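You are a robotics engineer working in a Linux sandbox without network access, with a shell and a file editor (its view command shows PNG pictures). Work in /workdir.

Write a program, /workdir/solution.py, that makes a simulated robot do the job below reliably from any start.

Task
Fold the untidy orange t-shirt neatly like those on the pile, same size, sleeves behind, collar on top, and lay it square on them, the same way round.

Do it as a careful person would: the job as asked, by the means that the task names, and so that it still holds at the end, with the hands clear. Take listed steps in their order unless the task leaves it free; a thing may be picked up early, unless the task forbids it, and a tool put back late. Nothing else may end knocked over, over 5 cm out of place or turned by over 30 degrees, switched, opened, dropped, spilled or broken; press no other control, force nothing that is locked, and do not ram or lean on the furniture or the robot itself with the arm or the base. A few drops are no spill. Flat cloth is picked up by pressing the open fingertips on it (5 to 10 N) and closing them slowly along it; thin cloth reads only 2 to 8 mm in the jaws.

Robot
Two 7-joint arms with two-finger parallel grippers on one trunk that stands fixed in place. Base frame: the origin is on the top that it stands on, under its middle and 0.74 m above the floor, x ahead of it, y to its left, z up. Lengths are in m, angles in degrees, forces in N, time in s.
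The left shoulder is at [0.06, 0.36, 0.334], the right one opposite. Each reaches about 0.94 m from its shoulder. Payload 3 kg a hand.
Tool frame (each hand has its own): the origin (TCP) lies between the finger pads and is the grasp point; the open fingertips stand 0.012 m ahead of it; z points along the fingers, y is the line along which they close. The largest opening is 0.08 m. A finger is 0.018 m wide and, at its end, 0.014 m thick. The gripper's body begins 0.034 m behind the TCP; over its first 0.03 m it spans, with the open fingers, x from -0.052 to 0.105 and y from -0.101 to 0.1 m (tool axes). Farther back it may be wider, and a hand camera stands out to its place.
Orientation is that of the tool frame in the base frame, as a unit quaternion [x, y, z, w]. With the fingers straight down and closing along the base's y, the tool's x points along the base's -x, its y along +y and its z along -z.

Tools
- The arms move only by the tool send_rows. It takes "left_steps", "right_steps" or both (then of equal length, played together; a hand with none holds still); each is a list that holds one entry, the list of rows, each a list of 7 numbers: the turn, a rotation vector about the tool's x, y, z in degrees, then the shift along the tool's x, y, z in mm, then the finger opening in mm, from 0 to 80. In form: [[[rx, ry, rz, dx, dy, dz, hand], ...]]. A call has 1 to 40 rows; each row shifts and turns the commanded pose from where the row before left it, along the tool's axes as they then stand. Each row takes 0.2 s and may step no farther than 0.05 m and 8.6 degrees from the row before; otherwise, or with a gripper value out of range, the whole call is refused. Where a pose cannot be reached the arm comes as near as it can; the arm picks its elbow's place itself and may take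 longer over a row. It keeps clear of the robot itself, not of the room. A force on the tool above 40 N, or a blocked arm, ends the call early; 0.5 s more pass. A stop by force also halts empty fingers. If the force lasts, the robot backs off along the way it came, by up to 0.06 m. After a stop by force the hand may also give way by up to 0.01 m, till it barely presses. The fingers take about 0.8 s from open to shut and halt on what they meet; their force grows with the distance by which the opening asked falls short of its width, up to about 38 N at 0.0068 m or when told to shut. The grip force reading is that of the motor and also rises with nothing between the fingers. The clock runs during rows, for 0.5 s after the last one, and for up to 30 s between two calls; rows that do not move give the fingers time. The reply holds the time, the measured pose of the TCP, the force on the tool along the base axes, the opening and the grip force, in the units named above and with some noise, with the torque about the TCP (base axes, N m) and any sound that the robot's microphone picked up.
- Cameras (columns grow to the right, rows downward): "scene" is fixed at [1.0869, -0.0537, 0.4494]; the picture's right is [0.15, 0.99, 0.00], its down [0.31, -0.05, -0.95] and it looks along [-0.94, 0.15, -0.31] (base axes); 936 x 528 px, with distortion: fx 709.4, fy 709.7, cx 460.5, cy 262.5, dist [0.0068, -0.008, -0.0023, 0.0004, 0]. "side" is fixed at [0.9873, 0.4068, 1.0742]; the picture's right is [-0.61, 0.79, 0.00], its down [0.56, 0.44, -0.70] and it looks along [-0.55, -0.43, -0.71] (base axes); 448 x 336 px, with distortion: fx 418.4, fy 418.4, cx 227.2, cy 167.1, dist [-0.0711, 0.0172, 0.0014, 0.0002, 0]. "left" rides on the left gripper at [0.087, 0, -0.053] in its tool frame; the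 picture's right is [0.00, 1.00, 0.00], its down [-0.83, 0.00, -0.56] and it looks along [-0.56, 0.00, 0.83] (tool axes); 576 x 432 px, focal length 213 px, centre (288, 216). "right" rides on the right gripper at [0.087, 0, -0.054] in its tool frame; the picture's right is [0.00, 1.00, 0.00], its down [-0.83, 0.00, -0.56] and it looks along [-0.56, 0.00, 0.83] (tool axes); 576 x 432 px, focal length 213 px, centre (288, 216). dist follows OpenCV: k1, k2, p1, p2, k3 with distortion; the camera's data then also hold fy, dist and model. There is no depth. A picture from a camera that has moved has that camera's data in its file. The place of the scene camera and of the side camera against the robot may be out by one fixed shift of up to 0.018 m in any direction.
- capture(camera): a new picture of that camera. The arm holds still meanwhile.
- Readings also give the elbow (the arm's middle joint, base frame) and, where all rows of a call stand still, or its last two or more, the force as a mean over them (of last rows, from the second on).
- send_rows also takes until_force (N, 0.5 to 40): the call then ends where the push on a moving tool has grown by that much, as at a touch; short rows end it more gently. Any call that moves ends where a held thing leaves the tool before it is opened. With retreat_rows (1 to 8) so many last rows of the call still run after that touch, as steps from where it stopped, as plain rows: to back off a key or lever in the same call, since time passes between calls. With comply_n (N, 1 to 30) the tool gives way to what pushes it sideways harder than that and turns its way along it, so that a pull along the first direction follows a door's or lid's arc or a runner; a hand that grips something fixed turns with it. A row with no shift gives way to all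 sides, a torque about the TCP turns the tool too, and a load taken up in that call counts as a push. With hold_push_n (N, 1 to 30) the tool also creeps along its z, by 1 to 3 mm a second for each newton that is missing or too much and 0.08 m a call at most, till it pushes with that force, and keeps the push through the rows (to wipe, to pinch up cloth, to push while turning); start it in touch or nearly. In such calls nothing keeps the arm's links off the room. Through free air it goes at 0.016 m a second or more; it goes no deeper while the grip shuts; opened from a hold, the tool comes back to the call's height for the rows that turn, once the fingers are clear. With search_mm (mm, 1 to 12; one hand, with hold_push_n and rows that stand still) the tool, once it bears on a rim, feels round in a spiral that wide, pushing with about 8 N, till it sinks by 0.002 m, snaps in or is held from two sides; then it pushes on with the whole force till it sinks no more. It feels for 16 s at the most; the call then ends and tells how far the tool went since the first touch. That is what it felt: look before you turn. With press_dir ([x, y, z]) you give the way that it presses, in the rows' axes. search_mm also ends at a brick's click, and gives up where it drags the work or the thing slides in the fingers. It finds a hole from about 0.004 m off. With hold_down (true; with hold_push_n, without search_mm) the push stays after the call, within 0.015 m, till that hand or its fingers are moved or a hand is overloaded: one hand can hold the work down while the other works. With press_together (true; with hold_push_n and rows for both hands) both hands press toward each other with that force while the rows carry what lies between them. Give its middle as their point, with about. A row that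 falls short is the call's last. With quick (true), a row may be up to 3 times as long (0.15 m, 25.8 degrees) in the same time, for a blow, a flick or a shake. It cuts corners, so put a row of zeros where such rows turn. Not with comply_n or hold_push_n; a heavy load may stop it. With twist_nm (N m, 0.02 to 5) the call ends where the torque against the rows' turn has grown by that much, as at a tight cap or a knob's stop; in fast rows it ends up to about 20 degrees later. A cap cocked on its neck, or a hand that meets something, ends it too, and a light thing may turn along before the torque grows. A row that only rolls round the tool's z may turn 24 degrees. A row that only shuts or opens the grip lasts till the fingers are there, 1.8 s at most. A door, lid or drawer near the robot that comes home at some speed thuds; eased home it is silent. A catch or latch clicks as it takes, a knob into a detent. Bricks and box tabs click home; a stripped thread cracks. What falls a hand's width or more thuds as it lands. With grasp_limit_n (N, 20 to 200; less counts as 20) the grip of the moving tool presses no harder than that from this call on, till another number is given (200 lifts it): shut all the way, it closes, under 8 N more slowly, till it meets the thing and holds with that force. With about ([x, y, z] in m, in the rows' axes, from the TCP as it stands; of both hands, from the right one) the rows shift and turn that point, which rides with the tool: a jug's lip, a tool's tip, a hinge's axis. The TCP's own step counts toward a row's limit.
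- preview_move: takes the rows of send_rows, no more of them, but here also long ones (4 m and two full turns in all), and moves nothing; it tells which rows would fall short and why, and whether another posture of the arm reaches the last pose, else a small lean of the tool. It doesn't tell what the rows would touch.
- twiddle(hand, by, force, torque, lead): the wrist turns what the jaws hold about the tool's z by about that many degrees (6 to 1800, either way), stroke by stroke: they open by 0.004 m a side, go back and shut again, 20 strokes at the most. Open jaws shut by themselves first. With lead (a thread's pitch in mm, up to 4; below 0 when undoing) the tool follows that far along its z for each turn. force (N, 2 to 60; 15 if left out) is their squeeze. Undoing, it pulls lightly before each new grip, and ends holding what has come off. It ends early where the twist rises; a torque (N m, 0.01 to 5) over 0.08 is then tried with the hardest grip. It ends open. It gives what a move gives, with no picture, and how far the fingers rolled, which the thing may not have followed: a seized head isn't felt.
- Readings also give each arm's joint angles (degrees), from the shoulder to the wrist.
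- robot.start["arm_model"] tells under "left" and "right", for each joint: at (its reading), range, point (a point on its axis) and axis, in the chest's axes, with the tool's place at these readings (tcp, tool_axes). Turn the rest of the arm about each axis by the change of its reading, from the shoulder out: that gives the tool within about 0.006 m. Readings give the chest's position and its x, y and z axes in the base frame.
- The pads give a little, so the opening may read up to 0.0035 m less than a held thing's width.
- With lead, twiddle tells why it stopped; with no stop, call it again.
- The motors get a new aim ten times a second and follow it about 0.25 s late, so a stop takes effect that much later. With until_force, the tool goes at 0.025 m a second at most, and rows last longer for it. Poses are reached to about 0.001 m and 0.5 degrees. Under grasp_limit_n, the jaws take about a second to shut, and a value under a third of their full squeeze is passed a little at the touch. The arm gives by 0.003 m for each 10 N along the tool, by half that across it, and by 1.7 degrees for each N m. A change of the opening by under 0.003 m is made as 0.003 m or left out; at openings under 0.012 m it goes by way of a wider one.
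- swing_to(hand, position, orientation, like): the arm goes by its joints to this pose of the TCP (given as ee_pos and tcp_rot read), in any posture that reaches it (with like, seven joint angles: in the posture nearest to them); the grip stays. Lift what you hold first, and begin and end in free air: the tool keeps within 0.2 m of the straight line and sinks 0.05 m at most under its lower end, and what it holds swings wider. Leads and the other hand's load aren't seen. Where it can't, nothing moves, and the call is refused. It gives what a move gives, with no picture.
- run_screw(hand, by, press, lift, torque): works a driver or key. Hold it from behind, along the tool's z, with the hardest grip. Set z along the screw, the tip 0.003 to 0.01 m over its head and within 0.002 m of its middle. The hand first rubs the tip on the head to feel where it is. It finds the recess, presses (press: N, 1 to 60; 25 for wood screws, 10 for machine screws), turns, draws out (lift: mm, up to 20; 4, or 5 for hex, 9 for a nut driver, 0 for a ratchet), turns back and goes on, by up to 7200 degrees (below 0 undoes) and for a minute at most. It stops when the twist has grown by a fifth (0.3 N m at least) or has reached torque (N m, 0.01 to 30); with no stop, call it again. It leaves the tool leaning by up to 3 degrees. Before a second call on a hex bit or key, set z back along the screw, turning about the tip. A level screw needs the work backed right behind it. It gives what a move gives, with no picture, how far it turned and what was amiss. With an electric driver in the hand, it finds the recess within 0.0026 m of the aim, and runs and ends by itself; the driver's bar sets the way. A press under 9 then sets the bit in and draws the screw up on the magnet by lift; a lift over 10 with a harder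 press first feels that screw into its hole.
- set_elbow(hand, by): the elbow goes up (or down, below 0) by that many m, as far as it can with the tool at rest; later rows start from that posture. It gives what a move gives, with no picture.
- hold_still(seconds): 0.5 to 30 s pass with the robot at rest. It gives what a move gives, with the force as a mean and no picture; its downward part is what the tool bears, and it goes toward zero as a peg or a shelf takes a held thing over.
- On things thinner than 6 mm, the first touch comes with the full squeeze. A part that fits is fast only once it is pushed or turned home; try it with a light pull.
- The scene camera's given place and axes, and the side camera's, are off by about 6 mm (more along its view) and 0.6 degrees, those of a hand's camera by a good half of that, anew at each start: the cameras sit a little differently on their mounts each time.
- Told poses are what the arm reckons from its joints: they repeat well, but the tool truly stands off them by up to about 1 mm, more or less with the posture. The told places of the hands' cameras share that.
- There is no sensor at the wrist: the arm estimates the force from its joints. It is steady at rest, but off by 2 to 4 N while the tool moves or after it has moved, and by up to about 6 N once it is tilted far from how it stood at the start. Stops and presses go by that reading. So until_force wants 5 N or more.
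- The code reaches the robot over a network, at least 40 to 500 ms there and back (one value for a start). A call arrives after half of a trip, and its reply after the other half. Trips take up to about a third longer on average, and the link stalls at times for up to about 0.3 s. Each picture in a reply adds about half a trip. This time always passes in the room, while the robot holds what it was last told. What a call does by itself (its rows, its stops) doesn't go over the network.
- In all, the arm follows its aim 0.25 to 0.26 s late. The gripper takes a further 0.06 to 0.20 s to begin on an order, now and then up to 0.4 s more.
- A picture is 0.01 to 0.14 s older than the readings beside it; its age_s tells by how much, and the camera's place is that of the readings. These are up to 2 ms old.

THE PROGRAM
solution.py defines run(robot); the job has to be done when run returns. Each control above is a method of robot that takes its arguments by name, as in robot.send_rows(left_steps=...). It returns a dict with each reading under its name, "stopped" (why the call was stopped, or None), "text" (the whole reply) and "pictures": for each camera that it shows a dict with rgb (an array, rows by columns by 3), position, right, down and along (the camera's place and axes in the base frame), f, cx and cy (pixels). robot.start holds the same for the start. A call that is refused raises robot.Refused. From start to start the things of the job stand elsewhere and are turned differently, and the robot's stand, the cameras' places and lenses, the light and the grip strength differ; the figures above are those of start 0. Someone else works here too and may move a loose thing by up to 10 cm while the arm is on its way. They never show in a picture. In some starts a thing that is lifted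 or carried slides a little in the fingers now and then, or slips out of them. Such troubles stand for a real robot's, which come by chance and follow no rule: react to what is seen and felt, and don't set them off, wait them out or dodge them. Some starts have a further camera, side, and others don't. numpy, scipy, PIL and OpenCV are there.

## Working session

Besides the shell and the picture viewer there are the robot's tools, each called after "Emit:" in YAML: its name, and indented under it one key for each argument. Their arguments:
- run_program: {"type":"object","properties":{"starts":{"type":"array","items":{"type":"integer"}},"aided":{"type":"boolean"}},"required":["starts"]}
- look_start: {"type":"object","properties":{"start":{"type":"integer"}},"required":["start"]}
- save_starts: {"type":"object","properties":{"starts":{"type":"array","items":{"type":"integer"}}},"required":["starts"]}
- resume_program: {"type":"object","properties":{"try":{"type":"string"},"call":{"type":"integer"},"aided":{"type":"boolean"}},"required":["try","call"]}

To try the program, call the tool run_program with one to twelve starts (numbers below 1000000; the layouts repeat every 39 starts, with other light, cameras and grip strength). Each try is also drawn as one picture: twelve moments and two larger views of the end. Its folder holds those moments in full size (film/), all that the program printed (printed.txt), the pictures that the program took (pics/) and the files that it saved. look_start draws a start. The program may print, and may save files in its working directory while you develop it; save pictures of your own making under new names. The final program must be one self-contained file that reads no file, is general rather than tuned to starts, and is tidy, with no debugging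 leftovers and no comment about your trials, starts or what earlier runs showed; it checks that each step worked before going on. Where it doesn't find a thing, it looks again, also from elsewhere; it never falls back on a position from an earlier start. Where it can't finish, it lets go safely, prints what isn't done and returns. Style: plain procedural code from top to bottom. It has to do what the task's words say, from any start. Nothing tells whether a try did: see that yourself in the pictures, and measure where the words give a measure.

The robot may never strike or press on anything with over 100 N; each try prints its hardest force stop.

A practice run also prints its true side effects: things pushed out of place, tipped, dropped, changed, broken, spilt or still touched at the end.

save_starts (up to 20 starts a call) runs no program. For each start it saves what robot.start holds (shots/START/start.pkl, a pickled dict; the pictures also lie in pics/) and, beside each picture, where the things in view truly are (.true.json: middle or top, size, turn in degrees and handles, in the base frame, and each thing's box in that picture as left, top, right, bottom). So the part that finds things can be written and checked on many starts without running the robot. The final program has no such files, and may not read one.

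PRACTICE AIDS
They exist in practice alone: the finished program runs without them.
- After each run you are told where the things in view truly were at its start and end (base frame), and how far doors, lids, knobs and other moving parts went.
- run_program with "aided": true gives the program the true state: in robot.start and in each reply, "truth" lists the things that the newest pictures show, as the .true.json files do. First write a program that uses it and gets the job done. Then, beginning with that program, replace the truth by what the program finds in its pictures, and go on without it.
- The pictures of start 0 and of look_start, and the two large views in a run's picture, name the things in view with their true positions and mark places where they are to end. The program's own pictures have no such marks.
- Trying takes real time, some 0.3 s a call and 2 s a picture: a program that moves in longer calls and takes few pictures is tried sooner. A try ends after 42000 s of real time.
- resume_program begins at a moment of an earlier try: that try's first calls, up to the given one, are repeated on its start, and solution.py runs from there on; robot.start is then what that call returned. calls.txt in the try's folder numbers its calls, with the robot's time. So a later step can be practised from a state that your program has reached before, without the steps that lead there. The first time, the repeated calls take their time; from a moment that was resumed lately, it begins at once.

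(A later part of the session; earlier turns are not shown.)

View /workdir/v/b.png

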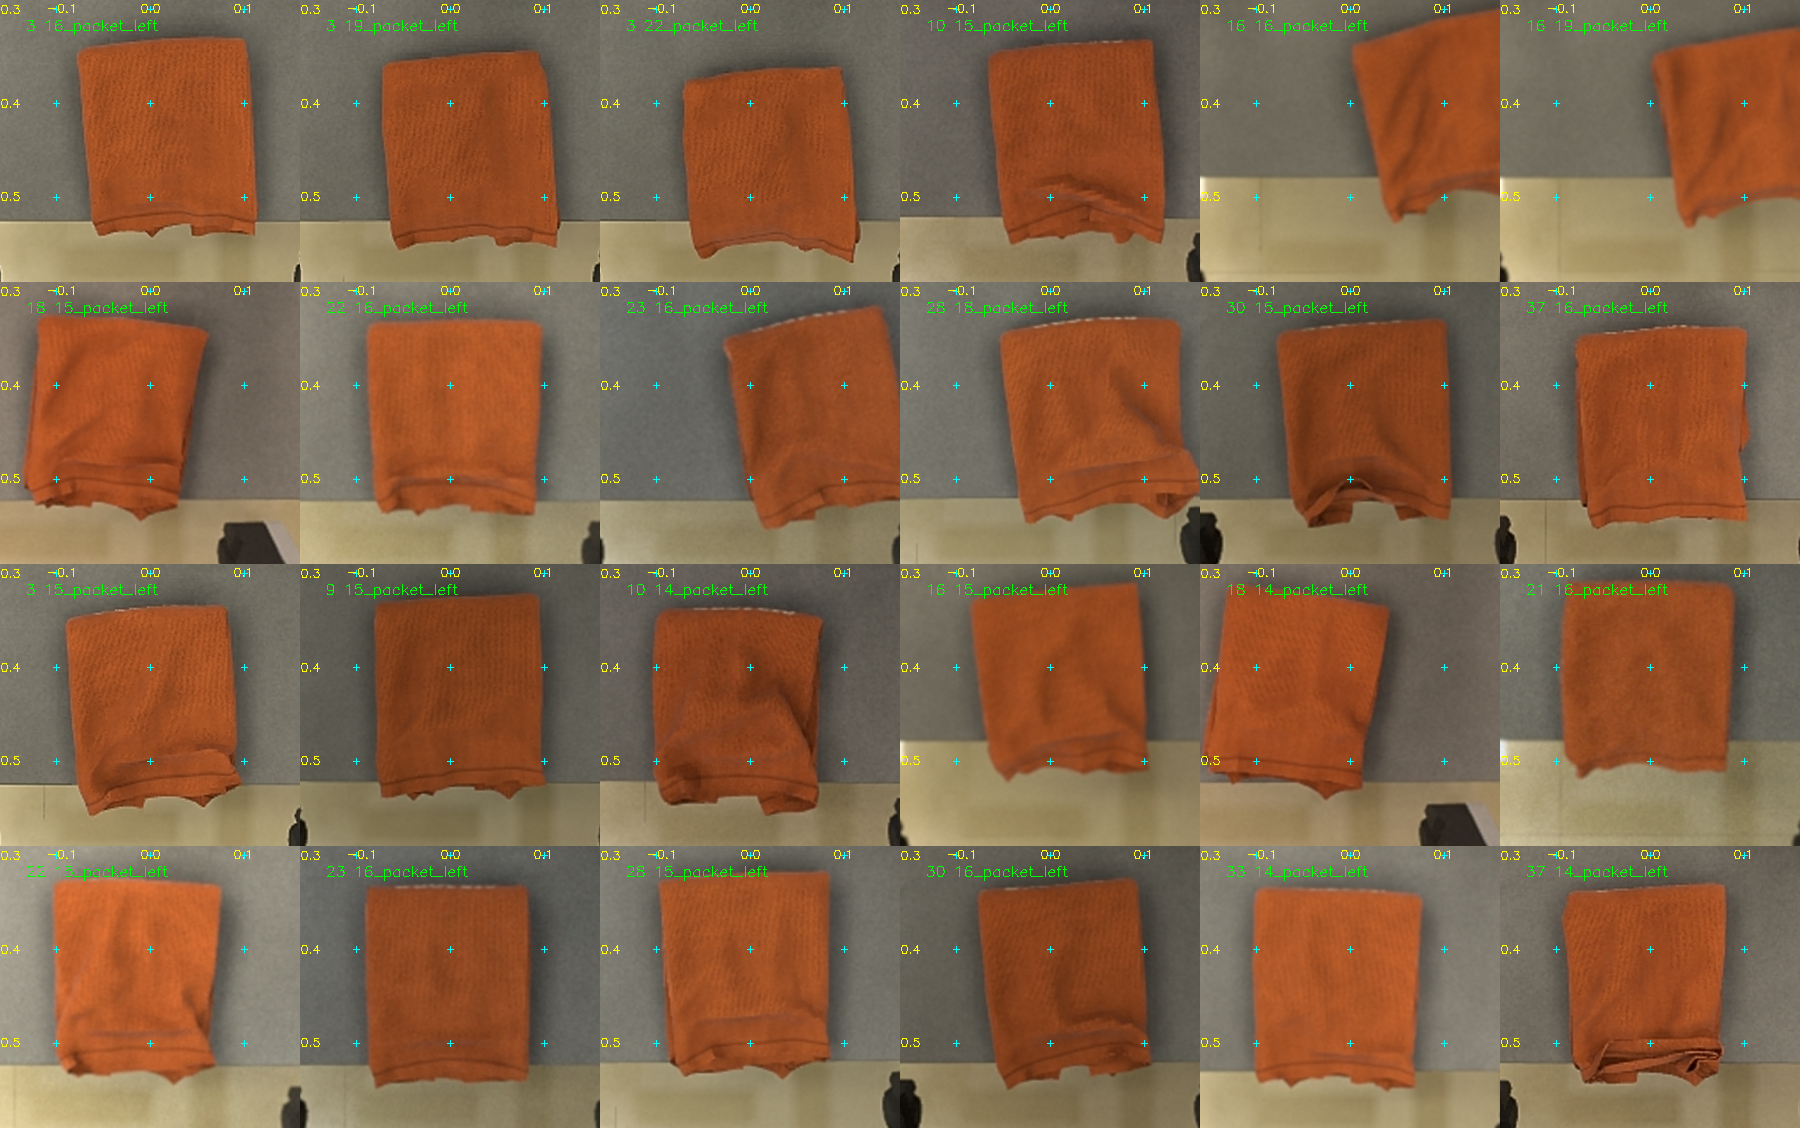

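```bash
cd /workdir; ls; ls runs | tail -5; cat dev/build.sh; cat dev/var.py; wc dev/main.py
```

```text
__pycache__
dev
keep
pics
runs
shots
solution.py
start0
v
028_start3
028_start30
028_start33
028_start37
028_start9
#!/bin/bash
# build.sh [AIR]: debug build
cd /workdir; cat dev/main.py dev/dbg.py dev/dbg2.py dev/var.py > solution.py
[ -n "$1" ] && sed -i "s/^AIR = 0.0/AIR = $1/" solution.py
python3 -m py_compile solution.py

AIR = 0.0
V = {}
S1 = [(0.06, 0.006, 0.003, 50), (0.10, 0.004, 0.002, 50)]
S2 = [(0.06, 0.0035, 0.003, 50), (0.10, 0.004, 0.002, 50)]
S3 = [(0.125, 0.006, 0.003, 50), (0.10, 0.004, 0.002, 50)]
BASE = dict(narrow=0.135, slope=0.045, h1=(35, 27, 0.0045), stroke=S1, hold=0.0, side=(0.008, 36, 0.0012, 0.8, 0), turn=(0, 30), hem_s=0.04, bend=(0.012, 0.002), away=0.0, less=-0.002,
            halve=(0.008, 36, 0.002, 0.02, 1), crease=0.036, away2=0.01, last=(0.011, 38, 0.002, -10, 1), half=0.068, taut=0.002, pitch=(-5, -7, -8, -32), lay=(50, 0.222, 0.204, 0.017, 0.04, 30), open=36)
SYM = dict(last=(0.012, 40, 0.002, -5, 0))
DEEP = dict(last=(0.016, 48, 0.002, -5, 0))
VARIANTS = {16: dict(SYM), 21: dict(stroke=S3, narrow=0.125), 18: dict(DEEP), 22: dict(stroke=S2), 3: dict(SYM, stroke=S2), 9: dict(DEEP, stroke=S2),
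            23: dict(SYM, stroke=S3), 30: dict(stroke=S3, slope=0.04), 33: dict(SYM, stroke=[]), 37: dict(stroke=[]), 10: dict(DEEP, stroke=[]), 28: dict(slope=0.04)}
  709  4528 34237 dev/main.py
```

```bash
cd /workdir; sed -n 1,420p dev/main.py
```

```text
"""Folds the untidy orange t-shirt like those on the pile and lays it on them.

The shirt is hung by its hem and drawn face down over the table's edge, its sleeves are stroked out,
both sides are folded in, the hem is folded to the collar, and the packet is turned over onto the pile.
Places on the shirt are given as s, from the hem toward the collar, and t, to the left of its middle.
"""
import cv2
import numpy as np
from scipy.optimize import least_squares
from scipy.spatial.transform import Rotation as Rot

SIDE = {"left": 1, "right": -1}
ROOM = 0.229                      # least distance from shoulder to wrist that the elbow allows with ease
CAMERA = [0.087, 0, -0.053]       # a hand's camera in its tool frame
CORNER = np.array([0.0, -0.48])   # corner of the plan views
GRID = 0.001                      # their pixel
BODY, LENGTH, SPAN = 0.32, 0.44, 0.25   # the flat shirt's width, length and reach of a sleeve from its middle
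HELD = 0.0012                     # jaws that read less than this are empty
state = {}


class Trouble(Exception):
    """A step did not go as planned."""


# ---------------------------------------------------------------- geometry

def unit(v):
    return np.array(v, float) / np.linalg.norm(v)


def heading(v):
    return np.degrees(np.arctan2(v[1], v[0]))


def way_at(degrees):
    return np.array([np.cos(np.radians(degrees)), np.sin(np.radians(degrees))])


def leftward(v):
    return np.array([-v[1], v[0]])


def at(frame, s, t):
    return frame[0] + s * frame[1] + t * leftward(frame[1])


def local(frame, points):
    return (points - frame[0]) @ frame[1], (points - frame[0]) @ leftward(frame[1])


def line(points, toward):
    """The straight line through the points, as a frame that points this way."""
    fit = cv2.fitLine(points.astype(np.float32), cv2.DIST_HUBER, 0.001, 1e-5, 1e-5).ravel().astype(float)
    return fit[2:], fit[:2] * np.sign(fit[:2] @ toward)


def area(outline):
    return cv2.contourArea((1000 * outline).astype(np.float32)) / 1e6


def centre(outline):
    m = cv2.moments((1000 * outline).astype(np.float32))
    return np.array([m["m10"], m["m01"]]) / m["m00"] / 1000


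def hull(outline):
    corners = cv2.convexHull(outline.astype(np.float32))[:, 0].astype(float)
    return np.vstack([np.linspace(a, b, 1 + int(np.linalg.norm(b - a) / GRID), endpoint=False)
                      for a, b in zip(corners, np.roll(corners, -1, axis=0))])


def oblong(outline, toward, straight):
    """Frame in the middle of an outline's near end, and its width; its sides run straight for that long."""
    fits = []
    for a in heading(toward) + np.arange(-30, 30, 0.25):
        frame = np.zeros(2), way_at(a)
        s, t = local(frame, outline)
        band = t[(s > s.min() + 0.03) & (s < s.min() + straight)]
        sides = band[band < band.mean()], band[band > band.mean()]
        low, high = map(np.median, sides)
        end = s[(s < s.min() + 0.06) & (np.abs(t - (low + high) / 2) < 0.4 * (high - low))]
        if len(end):
            fits.append((sum(np.abs(v - np.median(v)).mean() for v in sides),
                         (at(frame, np.median(end), (low + high) / 2), frame[1]), high - low))
    if not fits:
        raise Trouble("the shirt has no straight sides")
    return min(fits, key=lambda fit: fit[0])[1:]


# ---------------------------------------------------------------- moving

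def down(yaw=0.0, pitch=0.0, dx=0.0, dy=0.0):
    """Fingers down at this yaw, pitched about the closing line, the wrist leant toward +x and +y."""
    return (Rot.from_rotvec([-dy, dx, 0], degrees=True) * Rot.from_euler("z", yaw, degrees=True)
            * Rot.from_quat([0, 1, 0, 0]) * Rot.from_euler("y", pitch, degrees=True))


def shoulder(hand):
    return np.array([0.06, 0.36 * SIDE[hand], 0.334])


def room(hand, p, r):
    """Distance from shoulder to wrist."""
    v = shoulder(hand) - p
    along = v @ r.apply([0, 0, 1])
    return np.hypot(np.sqrt(v @ v - along ** 2) - 0.088, along + 0.207)


def eased(hand, p, r):
    """The orientation, leant away from the shoulder as far as the elbow needs."""
    away = unit((p - shoulder(hand))[:2])
    for lean in np.arange(0, 50, 0.5):
        leant = Rot.from_rotvec([-lean * away[1], lean * away[0], 0], degrees=True) * r
        if room(hand, p, leant) >= ROOM - 0.008:
            break
    return leant


def tips(xy, height, r, opening):
    """The pose in which the lowest corner of the fingertips stands at this height."""
    y = opening / 2000 + 0.014
    drop = -r.apply([[a, b, 0.012] for a in (-0.009, 0.009) for b in (-y, y)])[:, 2].min()
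    height += AIR  # DBG
    return np.array([*xy, height + drop]), r, opening


def raised(pose, by):
    return pose[0] + [0, 0, by], pose[1], pose[2]


def measured(hand):
    return np.array(state["reply"][hand + "_ee_pos"], float), Rot.from_quat(state["reply"][hand + "_tcp_rot"])


def settle(*hands):
    """Takes the measured pose as the one that the next rows start from."""
    for h in hands:
        state["aim"][h] = (*measured(h), state["aim"][h][2])


def between(poses, goals, step, turn):
    """Evenly spaced poses, for all hands together, from poses up to goals."""
    turns = {h: (poses[h][1].inv() * g[1]).as_rotvec() for h, g in goals.items()}
    n = max(max(np.linalg.norm(g[0] - poses[h][0]) / step, np.degrees(np.linalg.norm(turns[h])) / turn)
            for h, g in goals.items())
    n = max(1, int(np.ceil(n - 1e-6)))
    return [{h: (poses[h][0] + k / n * (g[0] - poses[h][0]), poses[h][1] * Rot.from_rotvec(k / n * turns[h]), g[2])
             for h, g in goals.items()} for k in range(1, n + 1)]


def calls(step, ways):
    """The rows that take the hands through waypoints (place, orientation, opening); None keeps a value."""
    last = {h: state["aim"][h] for h in ways}
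    poses = [last]
    for k in range(len(next(iter(ways.values())))):
        goals = {}
        for h, way in ways.items():
            p, r, opening = [old if new is None else new for old, new in zip(last[h], way[k])]
            goals[h] = np.array(p, float), r, opening
        for row in between(last, goals, step[k] if isinstance(step, list) else step, 8.0):
            poses += between(poses[-1], {h: (p, eased(h, p, r), w) for h, (p, r, w) in row.items()}, 0.0495, 8.5)
        last = goals
    for first in range(0, len(poses) - 1, 40):
        part = poses[first:first + 41]
        yield part[-1], {h + "_steps": [[[*map(float, (a[h][1].inv() * b[h][1]).as_rotvec(degrees=True)),
                                          *map(float, 1000 * a[h][1].inv().apply(b[h][0] - a[h][0])), float(b[h][2])]
                                         for a, b in zip(part, part[1:])]] for h in ways}


def go(step=0.048, **ways):
    """Moves the named hands through their waypoints, by so many m a row."""
    for end, steps in calls(step, ways):
        reply = state["reply"] = state["robot"].send_rows(**steps)
        state["aim"].update(end)
        if reply["stopped"] or "out of reach" in reply["text"]:
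            show("STOP")  # DBG
            settle(*ways)
            raise Trouble(reply["stopped"] or "a pose is out of reach")


def ready(**poses):
    """Swings the hands, one after the other, to these poses in free air, with the forearms turned outward."""
    for h, (p, r, opening) in poses.items():
        r = eased(h, np.array(p), r)
        swing = -SIDE[h] * heading(p - shoulder(h))
        roll = (SIDE[h] * (heading(r.apply([0, 1, 0])) - 90) + 270) % 360 - 270
        try:
            state["reply"] = state["robot"].swing_to(hand=h, position=[*map(float, p)], orientation=r.as_quat().tolist(),
                                                     like=[float(swing - 10), 5, 5, 165, -30, 0, float(swing + 25 + roll)])
            settle(h)
            show("ready", [h])  # DBG
        except state["robot"].Refused as refusal:
            print("Going there by rows:", refusal)
            go(**{h: [(p, r, opening)]})


def reachable(**ways):
    text = state["robot"].preview_move(**next(calls(0.048, ways))[1])["text"]
    if "fall short" in text: log("preview", text[:260])  # DBG
    return "fall short" not in text


def holding(*hands):
    if AIR: return True  # DBG
    return all(state["reply"][h + "_width"] >= HELD for h in hands)


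# ---------------------------------------------------------------- seeing

def capture():
    return snap("left", state.get("tag", ""))  # DBG
    return state["robot"].capture(camera="left")["pictures"]["left"]


def look(x, y, yaw=0.0, lean=0.0):
    """A picture from the left hand's camera, held high over this place, with the right hand out of its way."""
    r = down(yaw, 34, lean)
    poses = {"right": (np.array([0.45, -0.40, 0.28]), down(0, 20), 80), "left": ([x, y, 0.42] - r.apply(CAMERA), r, 80)}
    ways = {h: [pose] for h, pose in poses.items()}
    if not reachable(**ways):
        ready(**poses)
    go(**ways)
    return capture()


def lens(picture, mount):
    """Place and axes of the camera, with the error of its mount taken out."""
    axes = np.array([picture["right"], picture["down"], picture["along"]])
    return picture["position"] + mount[:3] @ axes, Rot.from_rotvec(mount[3:]).as_matrix() @ axes


def plan(picture, z):
    """The level plane at this height as seen straight from above; rows run along x and columns along y."""
    place, axes = lens(picture, state["mount"])
    x, y = np.meshgrid(CORNER[0] + GRID * np.arange(660), CORNER[1] + GRID * np.arange(1200), indexing="ij")
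    rays = (np.stack([x, y, np.full_like(x, z)], -1) - place) @ axes.T
    pixels = picture["f"] * rays[..., :2] / np.maximum(rays[..., 2:], 1e-3) + [picture["cx"] - 0.5, picture["cy"] - 0.5]
    view = cv2.remap(np.asarray(picture["rgb"]), pixels.astype(np.float32), None, cv2.INTER_LINEAR)
    return cv2.GaussianBlur(view.astype(np.float32), (0, 0), 1.2) + 2


def orange(view):
    r, g, b = cv2.split(view)
    rough = (g < 0.66 * r) & (b < 0.55 * r)
    core = cv2.erode(rough.astype(np.float32), np.ones((9, 9)))
    level = cv2.blur((r - g) * core, (61, 61)) / (cv2.blur(core, (61, 61)) + 1e-4)
    mask = (rough & (r - g > 0.55 * level)).astype(np.uint8)
    return cv2.morphologyEx(mask, cv2.MORPH_CLOSE, cv2.getStructuringElement(cv2.MORPH_ELLIPSE, (9, 9)))


def outlines(mask, least):
    """The outlines of a mask's patches over that area, largest first, in the base frame."""
    found = cv2.findContours(mask.astype(np.uint8), cv2.RETR_EXTERNAL, cv2.CHAIN_APPROX_NONE)[0]
    return sorted((c[:, 0, ::-1] * GRID + CORNER for c in found if cv2.contourArea(c) * GRID ** 2 > least),
                  key=area, reverse=True)


def filled(outline, view):
    points = np.round((outline - CORNER)[:, ::-1] / GRID).astype(np.int32)
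    return cv2.fillPoly(np.zeros(view.shape[:2], np.uint8), [points], 1)


def badge(view, outline, least):
    """The middle of the pale print on the chest, if that much of it shows inside the outline."""
    inside = cv2.erode(filled(outline, view), np.ones((7, 7))) > 0
    pale = view[..., 1] / view[..., 0]
    found = outlines(inside & (pale > np.median(pale[inside]) + 0.15), least)
    return centre(found[0]) if found else None


def pile_in(picture, z):
    """The outline of a shirt that lies folded and face up, and the middle of its print."""
    view = plan(picture, z)
    for outline in outlines(orange(view), 0.02):
        mark = badge(view, outline, 0.0025)
        if mark is not None:
            return outline, mark
    return None


def over_pile(z, *first):
    """Looks for the pile from one place after the other."""
    for x, y in (*first, (0.40, 0.42), (0.42, 0.55), (0.40, 0.22), (0.40, 0.0)):
        picture = look(x, y)
        if pile_in(picture, z):
            return picture
    raise Trouble("the pile is not in sight")


def measure_pile(picture, z):
    """The pile's frame, in the middle of its folded edge and pointing to the collar, and its measures."""
    outline, mark = pile_in(picture, z - 0.004)
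    frame, width = oblong(hull(outline), centre(outline) - mark, 0.17)
    length = local(frame, outline)[0].max()
    log("pile", frame[0], heading(frame[1]), "w", width, "l", length, "z", z, "mark", np.array(local(frame, mark)))  # DBG
    return {"frame": frame, "width": width, "length": length, "top": z, "mark": mark, "middle": at(frame, length / 2, 0)}


def table_edge(picture):
    """The x of the table's front edge, where the colour changes all across the view."""
    first, middle = round((0.42 - CORNER[0]) / GRID), round((picture["position"][1] - CORNER[1]) / GRID)
    view = plan(picture, 0)[first:first + 170, max(0, middle - 400):middle + 200]
    blue = np.percentile(view[..., 2] / view.sum(2), 75, axis=1)
    return 0.42 + GRID * (3 + np.argmax(np.abs(blue[6:] - blue[:-6])))


def see_shirt(z, x=0.40):
    """The outline of the shirt on the table, and whether a good part of its print shows."""
    for dx, dy in ((0, 0), (0.04, -0.05), (0, 0.12)):
        view = plan(look(x + dx, state["lane"] + dy), z)
        found = [c for c in outlines(orange(view), 0.025) if np.linalg.norm(centre(c) - state["pile"]["middle"]) > 0.17]
        if found:
            outline = min(found, key=lambda c: np.linalg.norm(centre(c) - [0.3, state["lane"]]))
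            state["seen"] = outline, z
            if AIR: return air_outline(outline)  # DBG
            return outline, badge(view, outline, 0.0006) is not None
    raise Trouble("the shirt is not in sight")


def still_there(xy):
    """Whether the cloth round this place lies as it did at the last look."""
    outline, z = state["seen"]
    view = plan(capture(), z)
    turn = np.linspace(0, 2 * np.pi, 40)
    near = filled(xy + 0.05 * np.c_[np.cos(turn), np.sin(turn)], view)
    was, now = filled(outline, view) & near, orange(view) & near
    log("overlap", float((was & now).sum() / max(1, (was | now).sum())))  # DBG
    if AIR: return True  # DBG
    return (was & now).sum() > 0.5 * (was | now).sum()


# ---------------------------------------------------------------- handling cloth

def let_go(hands, away=(0, 0), opening=28):
    """Opens the fingers a little and lifts them off the cloth."""
    ways = {h: [(None, None, opening)] + [(state["aim"][h][0] + [*away, z], None, None) for z in (0.015, 0.06)] for h in hands}
    go(step=0.015, **ways)


def pinch(choices, sweeps, check, inward=(0, 0), least=HELD):
    """Pinches the cloth at the first choice of poses that the arms reach; tells whether all hands hold it.

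    The hands come down from the side of inward. One that is named in sweeps moves that way while it shuts,
    so that its leading finger stands still on the cloth and the other one gathers the edge up against it.
    """
    for grips in choices:
        ways = {h: [(g[0] + [*inward, 0.06], g[1], g[2]), raised(g, 0.022), raised(g, 0.005), g] for h, g in grips.items()}
        if reachable(**ways):
            break
    else:
        raise Trouble("the cloth is out of reach")
    try:
        go(**{h: way[:1] for h, way in ways.items()})
        if check and not still_there(grips["left"][0][:2]):
            return False
        go(step=0.03, **{h: way[1:2] for h, way in ways.items()})
        settle(*ways)
        go(step=[0.009, 0.0025], **{h: way[2:] for h, way in ways.items()})
        show("down", grips)  # DBG
        shut = {}
        for h, (p, _, opening) in grips.items():
            p = p + [0, 0, 0.0003 * max(0, state["reply"][h + "_ft_force"][2] - 9)]
            sweep = np.array([*sweeps.get(h, (0, 0)), 0]) * opening / 2000
            shut[h] = [(p + sweep * (q - 0.2), None, opening * max(0, 1 - q)) for q in (0.2, 0.4, 0.6, 0.8, 1, 1.2, 1.2)]
            if h not in sweeps: shut[h] = [(p, None, 0)] * (7 if sweeps else 1)  # DBG
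        go(**shut)
        show("shut", grips)  # DBG
        if AIR: return True  # DBG
        if all(state["reply"][h + "_width"] >= least for h in grips):
            return True
    except Trouble as trouble:
        print("Pinching again:", trouble)
    log("PINCH FAILED")  # DBG
    let_go(grips, inward)
    return False


def carry(step, *waypoints):
    """Takes cloth that both hands hold through these waypoints."""
    go(step=step, **{h: [waypoint[h] for waypoint in waypoints] for h in SIDE})
    if not holding(*SIDE):
        raise Trouble("the shirt slipped from the fingers")


def fold_over(ways):
    """Carries pinched cloth along these ways; if a hand loses it, the cloth is laid back where it was."""
    start = {h: state["aim"][h] for h in ways}
    try:
        go(**ways)
        show("over", ways)  # DBG
        if holding(*ways):
            return True
    except Trouble as trouble:
        print("Laying the cloth back:", trouble)
    log("FOLD FAILED")  # DBG
    reached = np.argmin([np.linalg.norm(pose[0] - measured("left")[0]) for pose in ways["left"]])
    go(**{h: way[:reached][::-1] + [raised(start[h], 0.004)] for h, way in ways.items()})
    return False


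# ---------------------------------------------------------------- the steps

def survey():
    """Finds the pile and the table's edge. The pile's print, seen from four sides, also trues the camera."""
    state["tag"] = "survey"  # DBG
    for _ in range(3):
        first = over_pile(0.055)
        mark = pile_in(first, 0.055)[1]
        sights = []
        for picture in [first] + [look(mark[0] + dx, mark[1] + dy, yaw, lean) for dx, dy, yaw, lean in
                                  ((0.02, -0.02, 70, 0), (0.14, -0.04, 0, 25), (0, -0.16, -80, 0))]:
            found = pile_in(picture, 0.055)
            if found:
                place, axes = lens(picture, state["mount"])
                sights.append((picture, unit(axes @ ([*found[1], 0.055] - place))))

        def misses(x):
            errors = [x[:3] / 0.004, x[3:6] / 0.006]
            for picture, ray in sights:
```

```bash
cd /workdir; sed -n 420,900p dev/main.py
```

```text
            for picture, ray in sights:
                place, axes = lens(picture, x[:6])
                errors.append(np.cross(ray @ axes, x[6:] - place) / 0.0005)
            return np.concatenate(errors)

        fit = least_squares(misses, [0] * 6 + [*mark, 0.055], x_scale=0.001)
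        log("mount", fit.x, fit.cost, len(sights))  # DBG
        if len(sights) >= 3 and fit.cost < 30:
            state["mount"] = fit.x[:6]
            state["pile"] = measure_pile(first, fit.x[8])
            state["edge"] = table_edge(first)
            state["lane"] = min(0.0, state["pile"]["middle"][1] - 0.405)
            log("edge", state["edge"], "lane", state["lane"])  # DBG
            return
    raise Trouble("the pile could not be measured")


def hem_of_untidy(outline):
    """A frame along the hem, from the corner at the tip of the diagonal fold to the one that lies on the chest."""
    tip = outline[np.argmax(np.linalg.norm(outline - centre(outline), axis=1))]
    inward = unit(centre(outline) - tip)
    far = np.linalg.norm(outline - tip, axis=1)
    sides = [(sign * local((tip, inward), outline)[1] > 0) & (far > 0.04) for sign in (1, -1)]
    sides.sort(key=lambda side: np.sum(np.abs(local(line(outline[side & (far < 0.17)], inward), outline)[1]) < 0.005))
    seam, fold = line(outline[sides[0] & (far < 0.17)], inward), line(outline[sides[1] & (far < 0.33)], inward)
    corner = at(fold, -local(seam, fold[0])[1] / (fold[1] @ leftward(seam[1])), 0)
    hem = leftward(seam[1]) * np.sign(leftward(seam[1]) @ fold[1])
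    log("untidy", area(outline), corner, heading(2 * (hem @ fold[1]) * fold[1] - hem), float(seam[1] @ fold[1]))  # DBG
    if not 0.2 < seam[1] @ fold[1] < 0.75 or np.linalg.norm(corner - tip) > 0.04:
        raise Trouble("the corners of the hem can't be made out")
    return corner, 2 * (hem @ fold[1]) * fold[1] - hem


def spread():
    """Hangs the shirt by the corners of its hem and draws it face down over the table's edge."""
    state["tag"] = "untidy"  # DBG
    for attempt in range(4):
        hem = hem_of_untidy(see_shirt(0.008, 0.36)[0])
        slant, wide, low = V["h1"]
        corner, tip = at(hem, BODY - 0.0175, -0.002), at(hem, 0.008, -0.004)
        check_hem(corner, tip)  # DBG
        a = heading(hem[1])
        sweep = way_at(a + 90 + slant)
        yaw = np.clip(heading(tip - shoulder("left")[:2]), a - 20, a + 20)
        tilt = next((t for t in range(60) if room("left", np.array([*tip, 0.016]), down(yaw, t)) >= ROOM), 60)
        ready(left=([0.40, 0.25, 0.22], down(yaw * 0.7, tilt * 0.5), 40), right=([0.42, -0.20, 0.22], down(a + 180), wide))
        choices = [{"right": tips(corner - sweep * wide / 2000, low, down(a + 180 + slant), wide), "left": tips(tip + along * hem[1], 0.0018, down(yaw, tilt + more), 40)}
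                   for more, along in ((0, 0), (5, 0.002), (8, 0.007), (11, 0.010), (13, 0.015), (15, 0.020))]
        if pinch(choices[attempt:], {"right": sweep}, attempt < 3, inward=(0.02, -0.02)):
            break
    else:
        raise Trouble("the hem could not be pinched")
    corner, tip = (state["aim"][h][0][:2] for h in ("right", "left"))
    if V.get("path"): return hangtest(hem, corner, tip)  # DBG
    half, edge = np.linalg.norm(tip - corner) / 2, state["edge"]
    near = 0.145 if edge > 0.5 else V["narrow"]
    lane = np.array([near, 0]), unit([0.44 - near, state["lane"]])

    def hold(x, z, slope=0.0, yaw=0.0, lean=0.0):
        """The hem across the lane; with a slope its left end is lower, so that the left sleeve swings out."""
        middle = at(lane, (x - near) / lane[1][0], 0), way_at(heading(lane[1]) + yaw)
        z += AIR  # DBG
        return {h: ([*at(middle, 0, sign * half), z - sign * slope],
                    down(heading(middle[1]) - 90 * sign, 0, lean, -0.55 * sign * lean), 0) for h, sign in SIDE.items()}

    slope = V["slope"]
    off = {h: raised((p + [*(0.02 * leftward(hem[1])), 0], r, 0), 0.045) for h, (p, r, _) in state["aim"].items()}
    carry([0.02, 0.035, 0.03], off, hold(0.37, 0.28, slope), hold(0.40, 0.50, slope))
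    carry([0.03, 0.04, 0.03, 0.03, 0.03, 0.03, 0.01], hold(edge + 0.055, 0.50, slope), hold(edge + 0.055, 0.33, slope),
          hold(edge - 0.17, 0.27, slope), hold(near + 0.10, 0.195, 0, -3), hold(near + 0.033, 0.093, 0, -3, 12),
          hold(near + 0.015, 0.03, 0, -3, 18), hold(near, 0.024, 0, -3, 20))
    show("laid")  # DBG
    tipped = Rot.from_rotvec([0, 8, 0], degrees=True)
    go(step=0.02, **{h: [(None, None, 30), (p + [-0.005, 0, 0.03], tipped * r, None), (p + [0.05, 0, 0.07], None, None)]
                     for h, (p, r, _) in state["aim"].items()})


def see_flat():
    """Outline and frame of the shirt, which must lie open and face down."""
    outline, face_up = see_shirt(0.003)
    frame, width = oblong(outline, [1, 0], 0.21)
    length = local(frame, outline)[0].max()
    log("flat", frame[0], heading(frame[1]), "w", width, "l", length, face_up, cuff_tip(outline, frame, -1), cuff_tip(outline, frame, 1))  # DBG
    if face_up or abs(width - BODY) > 0.035 or length < min(LENGTH, state["edge"] - frame[0][0]) - 0.035:
        raise Trouble("the shirt does not lie open and face down")
    return outline, frame


def cuff_tip(outline, frame, sign):
    """s and |t| of the outermost corner of the sleeve on this side."""
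    s, t = local(frame, outline)
    k = np.argmax(np.where((s > 0.26) & (s < 0.38), 0.1 * s + sign * t, -1))
    return np.array([s[k], sign * t[k]])


def smooth_sleeves():
    """Strokes out a sleeve that is rolled up or pleated, while the other hand holds the shirt down."""
    state["tag"] = "flat"  # DBG
    for attempt in range(3):
        outline, frame = see_flat()
        short = [h for h in ("right", "left") if cuff_tip(outline, frame, SIDE[h])[1] < SPAN - 0.012]
        if AIR and not attempt: short = ["right", "left"]  # DBG
        if not V["stroke"]: short = []  # DBG
        if not short or attempt == 2:
            return outline, frame
        a = heading(frame[1])
        for hand in short:
            sign, other = SIDE[hand], "left" if hand == "right" else "right"
            pile = state["pile"]
            reach = min(SPAN + 0.005, pile["middle"][1] - pile["width"] / 2 - 0.025 - at(frame, 0.3, 0)[1] if sign > 0 else 1)
            hold = tips(at(frame, 0.32, -sign * 0.09), V["hold"], down(a + sign * 90), 50)
            t0, z0, z1, opening = V["stroke"][attempt]
            stroke = [tips(at(frame, s, sign * t), z, down(a - sign * 90, pitch), opening) for s, t, z, pitch in
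                      ((0.315, t0, z0, 10), (0.295, 0.18, z1, 20), (0.275, reach, z1, 28))]
            go(step=[0.048, 0.03], **{h: [raised(pose, 0.07), raised(pose, 0.022)] for h, pose in ((other, hold), (hand, stroke[0]))})
            settle(*SIDE)
            go(step=[0.009, 0.003], **{h: [raised(pose, 0.005), pose] for h, pose in ((other, hold), (hand, stroke[0]))})
            show("hold")  # DBG
            go(step=[0.018, 0.015, 0.025], **{hand: stroke[1:] + [raised(stroke[2], 0.025)], other: [hold, hold, raised(hold, 0.025)]})
            go(**{hand: [raised(stroke[2], 0.09)], other: [raised(hold, 0.07)]})


def see_half():
    """Outline and frame of the shirt with its right side folded in; the frame's axis is that of the strip to be."""
    outline = see_shirt(0.004)[0]
    frame, width = oblong(outline, [1, 0], 0.21)
    s, t = local(frame, outline)
    side = outline[(s > 0.02) & (s < min(0.38, state["edge"] - frame[0][0])) & (t < 0)]
    fold = line(side, frame[1])
    log("half", frame[0], heading(frame[1]), heading(fold[1]), "w", width, "rough", np.abs(local(fold, side)[1]).max())  # DBG
    if abs(width - (BODY + state["strip"]) / 2) > 0.035 or np.abs(local(fold, side)[1]).max() > 0.03:
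        raise Trouble("the right side is not folded in straight")
    return outline, (at(fold, local(fold, frame[0])[0], state["strip"] / 2), fold[1])


def fold_side(near, far, seen, see):
    """Folds one side in: the hand on that side takes the cuff, the other one the side seam by the hem."""
    sign, fold = SIDE[near], state["strip"] / 2
    for attempt in range(4):
        outline, frame = see() if attempt else seen
        state["tag"] = "side" + near  # DBG
        a, across = heading(frame[1]), sign * leftward(frame[1])
        inset, opening, height, arc, roll = V["side"]
        inset, opening = inset + 0.002 * attempt, opening + 4 * attempt
        s, t = local(frame, outline)
        seam = np.median(sign * t[(s > 0.03) & (s < 0.1) & (sign * t > 0)])
        cuff = cuff_tip(outline, frame, sign)
        log("side", near, "seam", seam, "cuff", cuff, frame[0], a)  # DBG
        go(**{near: [([*at(frame, 0.36, sign * 0.26), 0.2], down(a, 30), opening)],
              far: [([*at(frame, 0.2, -sign * 0.08), 0.2], down(a + sign * 110), opening)]})
        turned = a - sign * V["turn"][near == "left"]
        sweeps = {near: way_at(turned - sign * 90), far: -across}
        choices = [{near: tips(at(frame, cuff[0] - 0.004, sign * (cuff[1] - inset)), height, down(turned, 30), opening),
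                    far: tips(at(frame, up, sign * (seam - inset)), height, down(a + sign * 179, -lean), opening)}
                   for up, lean in ((V["hem_s"], 0), (V["hem_s"], 15), (0.06, 15), (0.06, 28), (0.08, 28), (0.1, 28))]
        done = pinch(choices, sweeps, attempt < 3)
        if done:
            ways = {}
            for h in SIDE:
                p, r, _ = state["aim"][h]
                flap = sign * local(frame, p[:2])[1] - fold
                ways[h] = []
                for q in np.linspace(0, np.pi, 13)[1:]:
                    share = (1 - np.cos(q)) / 2
                    ways[h].append((np.array([*(p[:2] - across * share * (2 * flap - V["bend"][h == far])), 0.014 + 0.018 * share + arc * flap * np.sin(q)]),
                                    Rot.from_rotvec([-sign * roll * share, 0, 0], degrees=True) * r, 0))
                    ways[h][-1][0][2] += AIR  # DBG
            done = fold_over(ways)
            let_go(SIDE, -V["away"] * across if done else (0, 0), 26)
        go(**{near: [([*at(frame, 0.36, sign * 0.15), 0.2], down(a, 30), 80)],
              far: [([*at(frame, 0.22, -sign * 0.12), 0.2], down(a + sign * 110), 80)]})
        if done:
            state["was"] = frame; state["tag"] = "folded" + near  # DBG
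            return
    raise Trouble(f"the {near} side could not be folded in")


def halve():
    """Folds the hem up to the collar."""
    for attempt in range(4):
        outline = see_shirt(0.006)[0]
        frame, width = oblong(outline, [1, 0], 0.34)
        s, t = local(frame, outline)
        log("strip", frame[0], heading(frame[1]), "w", width, "l", s.max(), "out", np.abs(t).max() - width / 2, profile(outline, frame))  # DBG
        if abs(width - state["strip"]) > 0.035 or np.abs(t).max() > width / 2 + 0.04 or s.max() < 0.33:
            raise Trouble("the sides are not folded in evenly")
        state["tag"] = "halve"  # DBG
        a, along = heading(frame[1]), frame[1]
        inset, opening, height, side, sweep = V["halve"]
        inset, opening = inset + 0.003 * attempt, opening + 6 * attempt
        choices = [{h: tips(at(frame, inset + deeper, sign * (width / 2 - side)), height, down(a - sign * 90, pitch, lean), opening)
                    for h, sign in SIDE.items()} for deeper, pitch, lean in ((0, 0, 0), (0, -6, 3), (0.006, -6, 5), (0.012, -10, 8))]
        ready(**{h: ([*at(frame, 0.2, sign * 0.14), 0.18], down(a - sign * 90), opening) for h, sign in SIDE.items()})
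        if not pinch(choices, dict.fromkeys(SIDE, along) if sweep else {}, attempt < 3, inward=0.06 * along):
            continue
        travel = 2 * (LENGTH - state["pile"]["length"] - local(frame, state["aim"]["left"][0][:2])[0]) - V["crease"]
        ways = {}
        for h in SIDE:
            p, r, _ = state["aim"][h]
            ways[h] = []
            for q in np.linspace(0, np.pi, 18)[1:]:
                share = (1 - np.cos(q)) / 2
                ways[h].append((np.array([*(p[:2] + share * travel * along), 0.017 + 0.025 * share + 0.14 * np.sin(q)]),
                                Rot.from_rotvec([0, 14 * np.sin(q) - 15 * share, 0], degrees=True) * r, 0))
                ways[h][-1][0][2] += AIR  # DBG
        done = fold_over(ways)
        let_go(SIDE, V["away2"] * along if done else 0.005 * along, 30)
        if done:
            state["tag"] = "packet"  # DBG
            return
    raise Trouble("the hem could not be folded up")


def stack():
    """Lifts the packet by its folded edge and draws it face up onto the pile."""
    for attempt in range(4):
        state["tag"] = "pile"  # DBG
        top, middle = state["pile"]["top"], state["pile"]["middle"]
        pile = state["pile"] = measure_pile(over_pile(top, middle + [0.03, 0]), top)
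        state["tag"] = "packet"  # DBG
        outline = see_shirt(0.014, 0.42)[0]
        frame, width = oblong(outline, [1, 0], 0.14)
        s, t = local(frame, outline)
        log("packet", frame[0], heading(frame[1]), "w", width, "l", s.max(), "out", np.abs(t).max() - width / 2, profile(outline, frame))  # DBG
        if s.max() > pile["length"] + 0.05:
            raise Trouble("the shirt is not folded in half")
        state["tag"] = "last"  # DBG
        a = heading(frame[1])
        inset, opening, height, lean, sweep = V["last"]
        half, pitch = V["half"], dict(left=V["pitch"][0], right=V["pitch"][1])
        choices = [{h: tips(at(frame, inset + 0.004 * attempt, sign * half), height, down(a - sign * 90, pitch[h] - more, lean), opening + 8 * attempt)
                    for h, sign in SIDE.items()} for more in (0, 4, 8)]
        ready(**{h: raised(pose, 0.06) for h, pose in choices[0].items()})
        if pinch(choices, dict.fromkeys(SIDE, frame[1]) if sweep else {}, attempt < 3, least=0.004 if attempt < 2 else HELD):
            break
    else:
        raise Trouble("the packet could not be pinched")
    lay(frame)


def lay(frame):
    pile = state["pile"]
    outward, top = -pile["frame"][1], pile["top"]
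    top += AIR  # DBG
    a = heading(outward)
    lean, back, high, end, low, last = V["lay"]
    if pile["middle"][0] < 0.3: lean = 65  # DBG
    held = local(frame, state["aim"]["left"][0][:2])[0]
    high, end = high - held, end + held
    half, pitch = V["half"] + V["taut"], dict(left=V["pitch"][2], right=V["pitch"][3])

    def pose(h, s, z, tilt, share=1.0):
        return [*at(pile["frame"], s, -SIDE[h] * half), top + z], down(a - SIDE[h] * 90, pitch[h] * share, *(tilt * outward)), 0

    go(step=[0.02, 0.03, 0.035, 0.03],
       **{h: [([*at(frame, 0.03, sign * V["half"]), 0.08], None, 0),
              ([*at(frame, 0.10, 0.04 + sign * half), top + 0.265], down(a - sign * 90, pitch[h] / 2), 0),
              pose(h, 0.065, 0.265, 30, 0.7), pose(h, back, 0.255, lean, 0.7)] for h, sign in SIDE.items()})
    show("above"); snap("scene", "above"); snap("left", "above"); snap("right", "above")  # DBG
    go(step=[0.015, 0.02, 0.02], **{h: [pose(h, back, high, lean, 0.7), pose(h, (back + end) / 2 - 0.012, 0.124, (lean + last) / 2, 0.85), pose(h, end, low, last)] for h in SIDE})
    show("end")  # DBG
    go(step=0.015, **{h: [(None, None, V["open"]), (pose(h, end - 0.025, low + 0.02, last)[0], None, None),
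                          (pose(h, end - 0.03, 0.145, last)[0], None, None)] for h in SIDE})
    go(right=[([0.45, 0.0, 0.28], down(45, 10), 80)])
    state["tag"] = "done"  # DBG
    picture = look(*(pile["middle"] + [0.03, 0]))
    finale(picture)  # DBG


def run(robot):
    state.update(robot=robot, reply=robot.start, mount=np.zeros(6), aim={})
    for h in SIDE:
        state["aim"][h] = (*measured(h), round(1000 * robot.start[h + "_width"]))
    choose(robot)  # DBG
    try:
        if V.get("exp"): return globals()[V["exp"]]()  # DBG
        survey()
        state["strip"] = state["pile"]["width"] - V["less"]
        if V.get("only"): return only()  # DBG
        spread()
        fold_side("right", "left", smooth_sleeves(), see_flat)
        fold_side("left", "right", see_half(), see_half)
        halve()
        stack()
        print("The shirt lies folded on the pile.")
    except (Trouble, robot.Refused) as trouble:
        log("NOT DONE", traceback.format_exc()[-600:])  # DBG
        print("Not done:", trouble)
    except Exception:  # DBG
        log("CRASH", traceback.format_exc()[-900:])  # DBG
```

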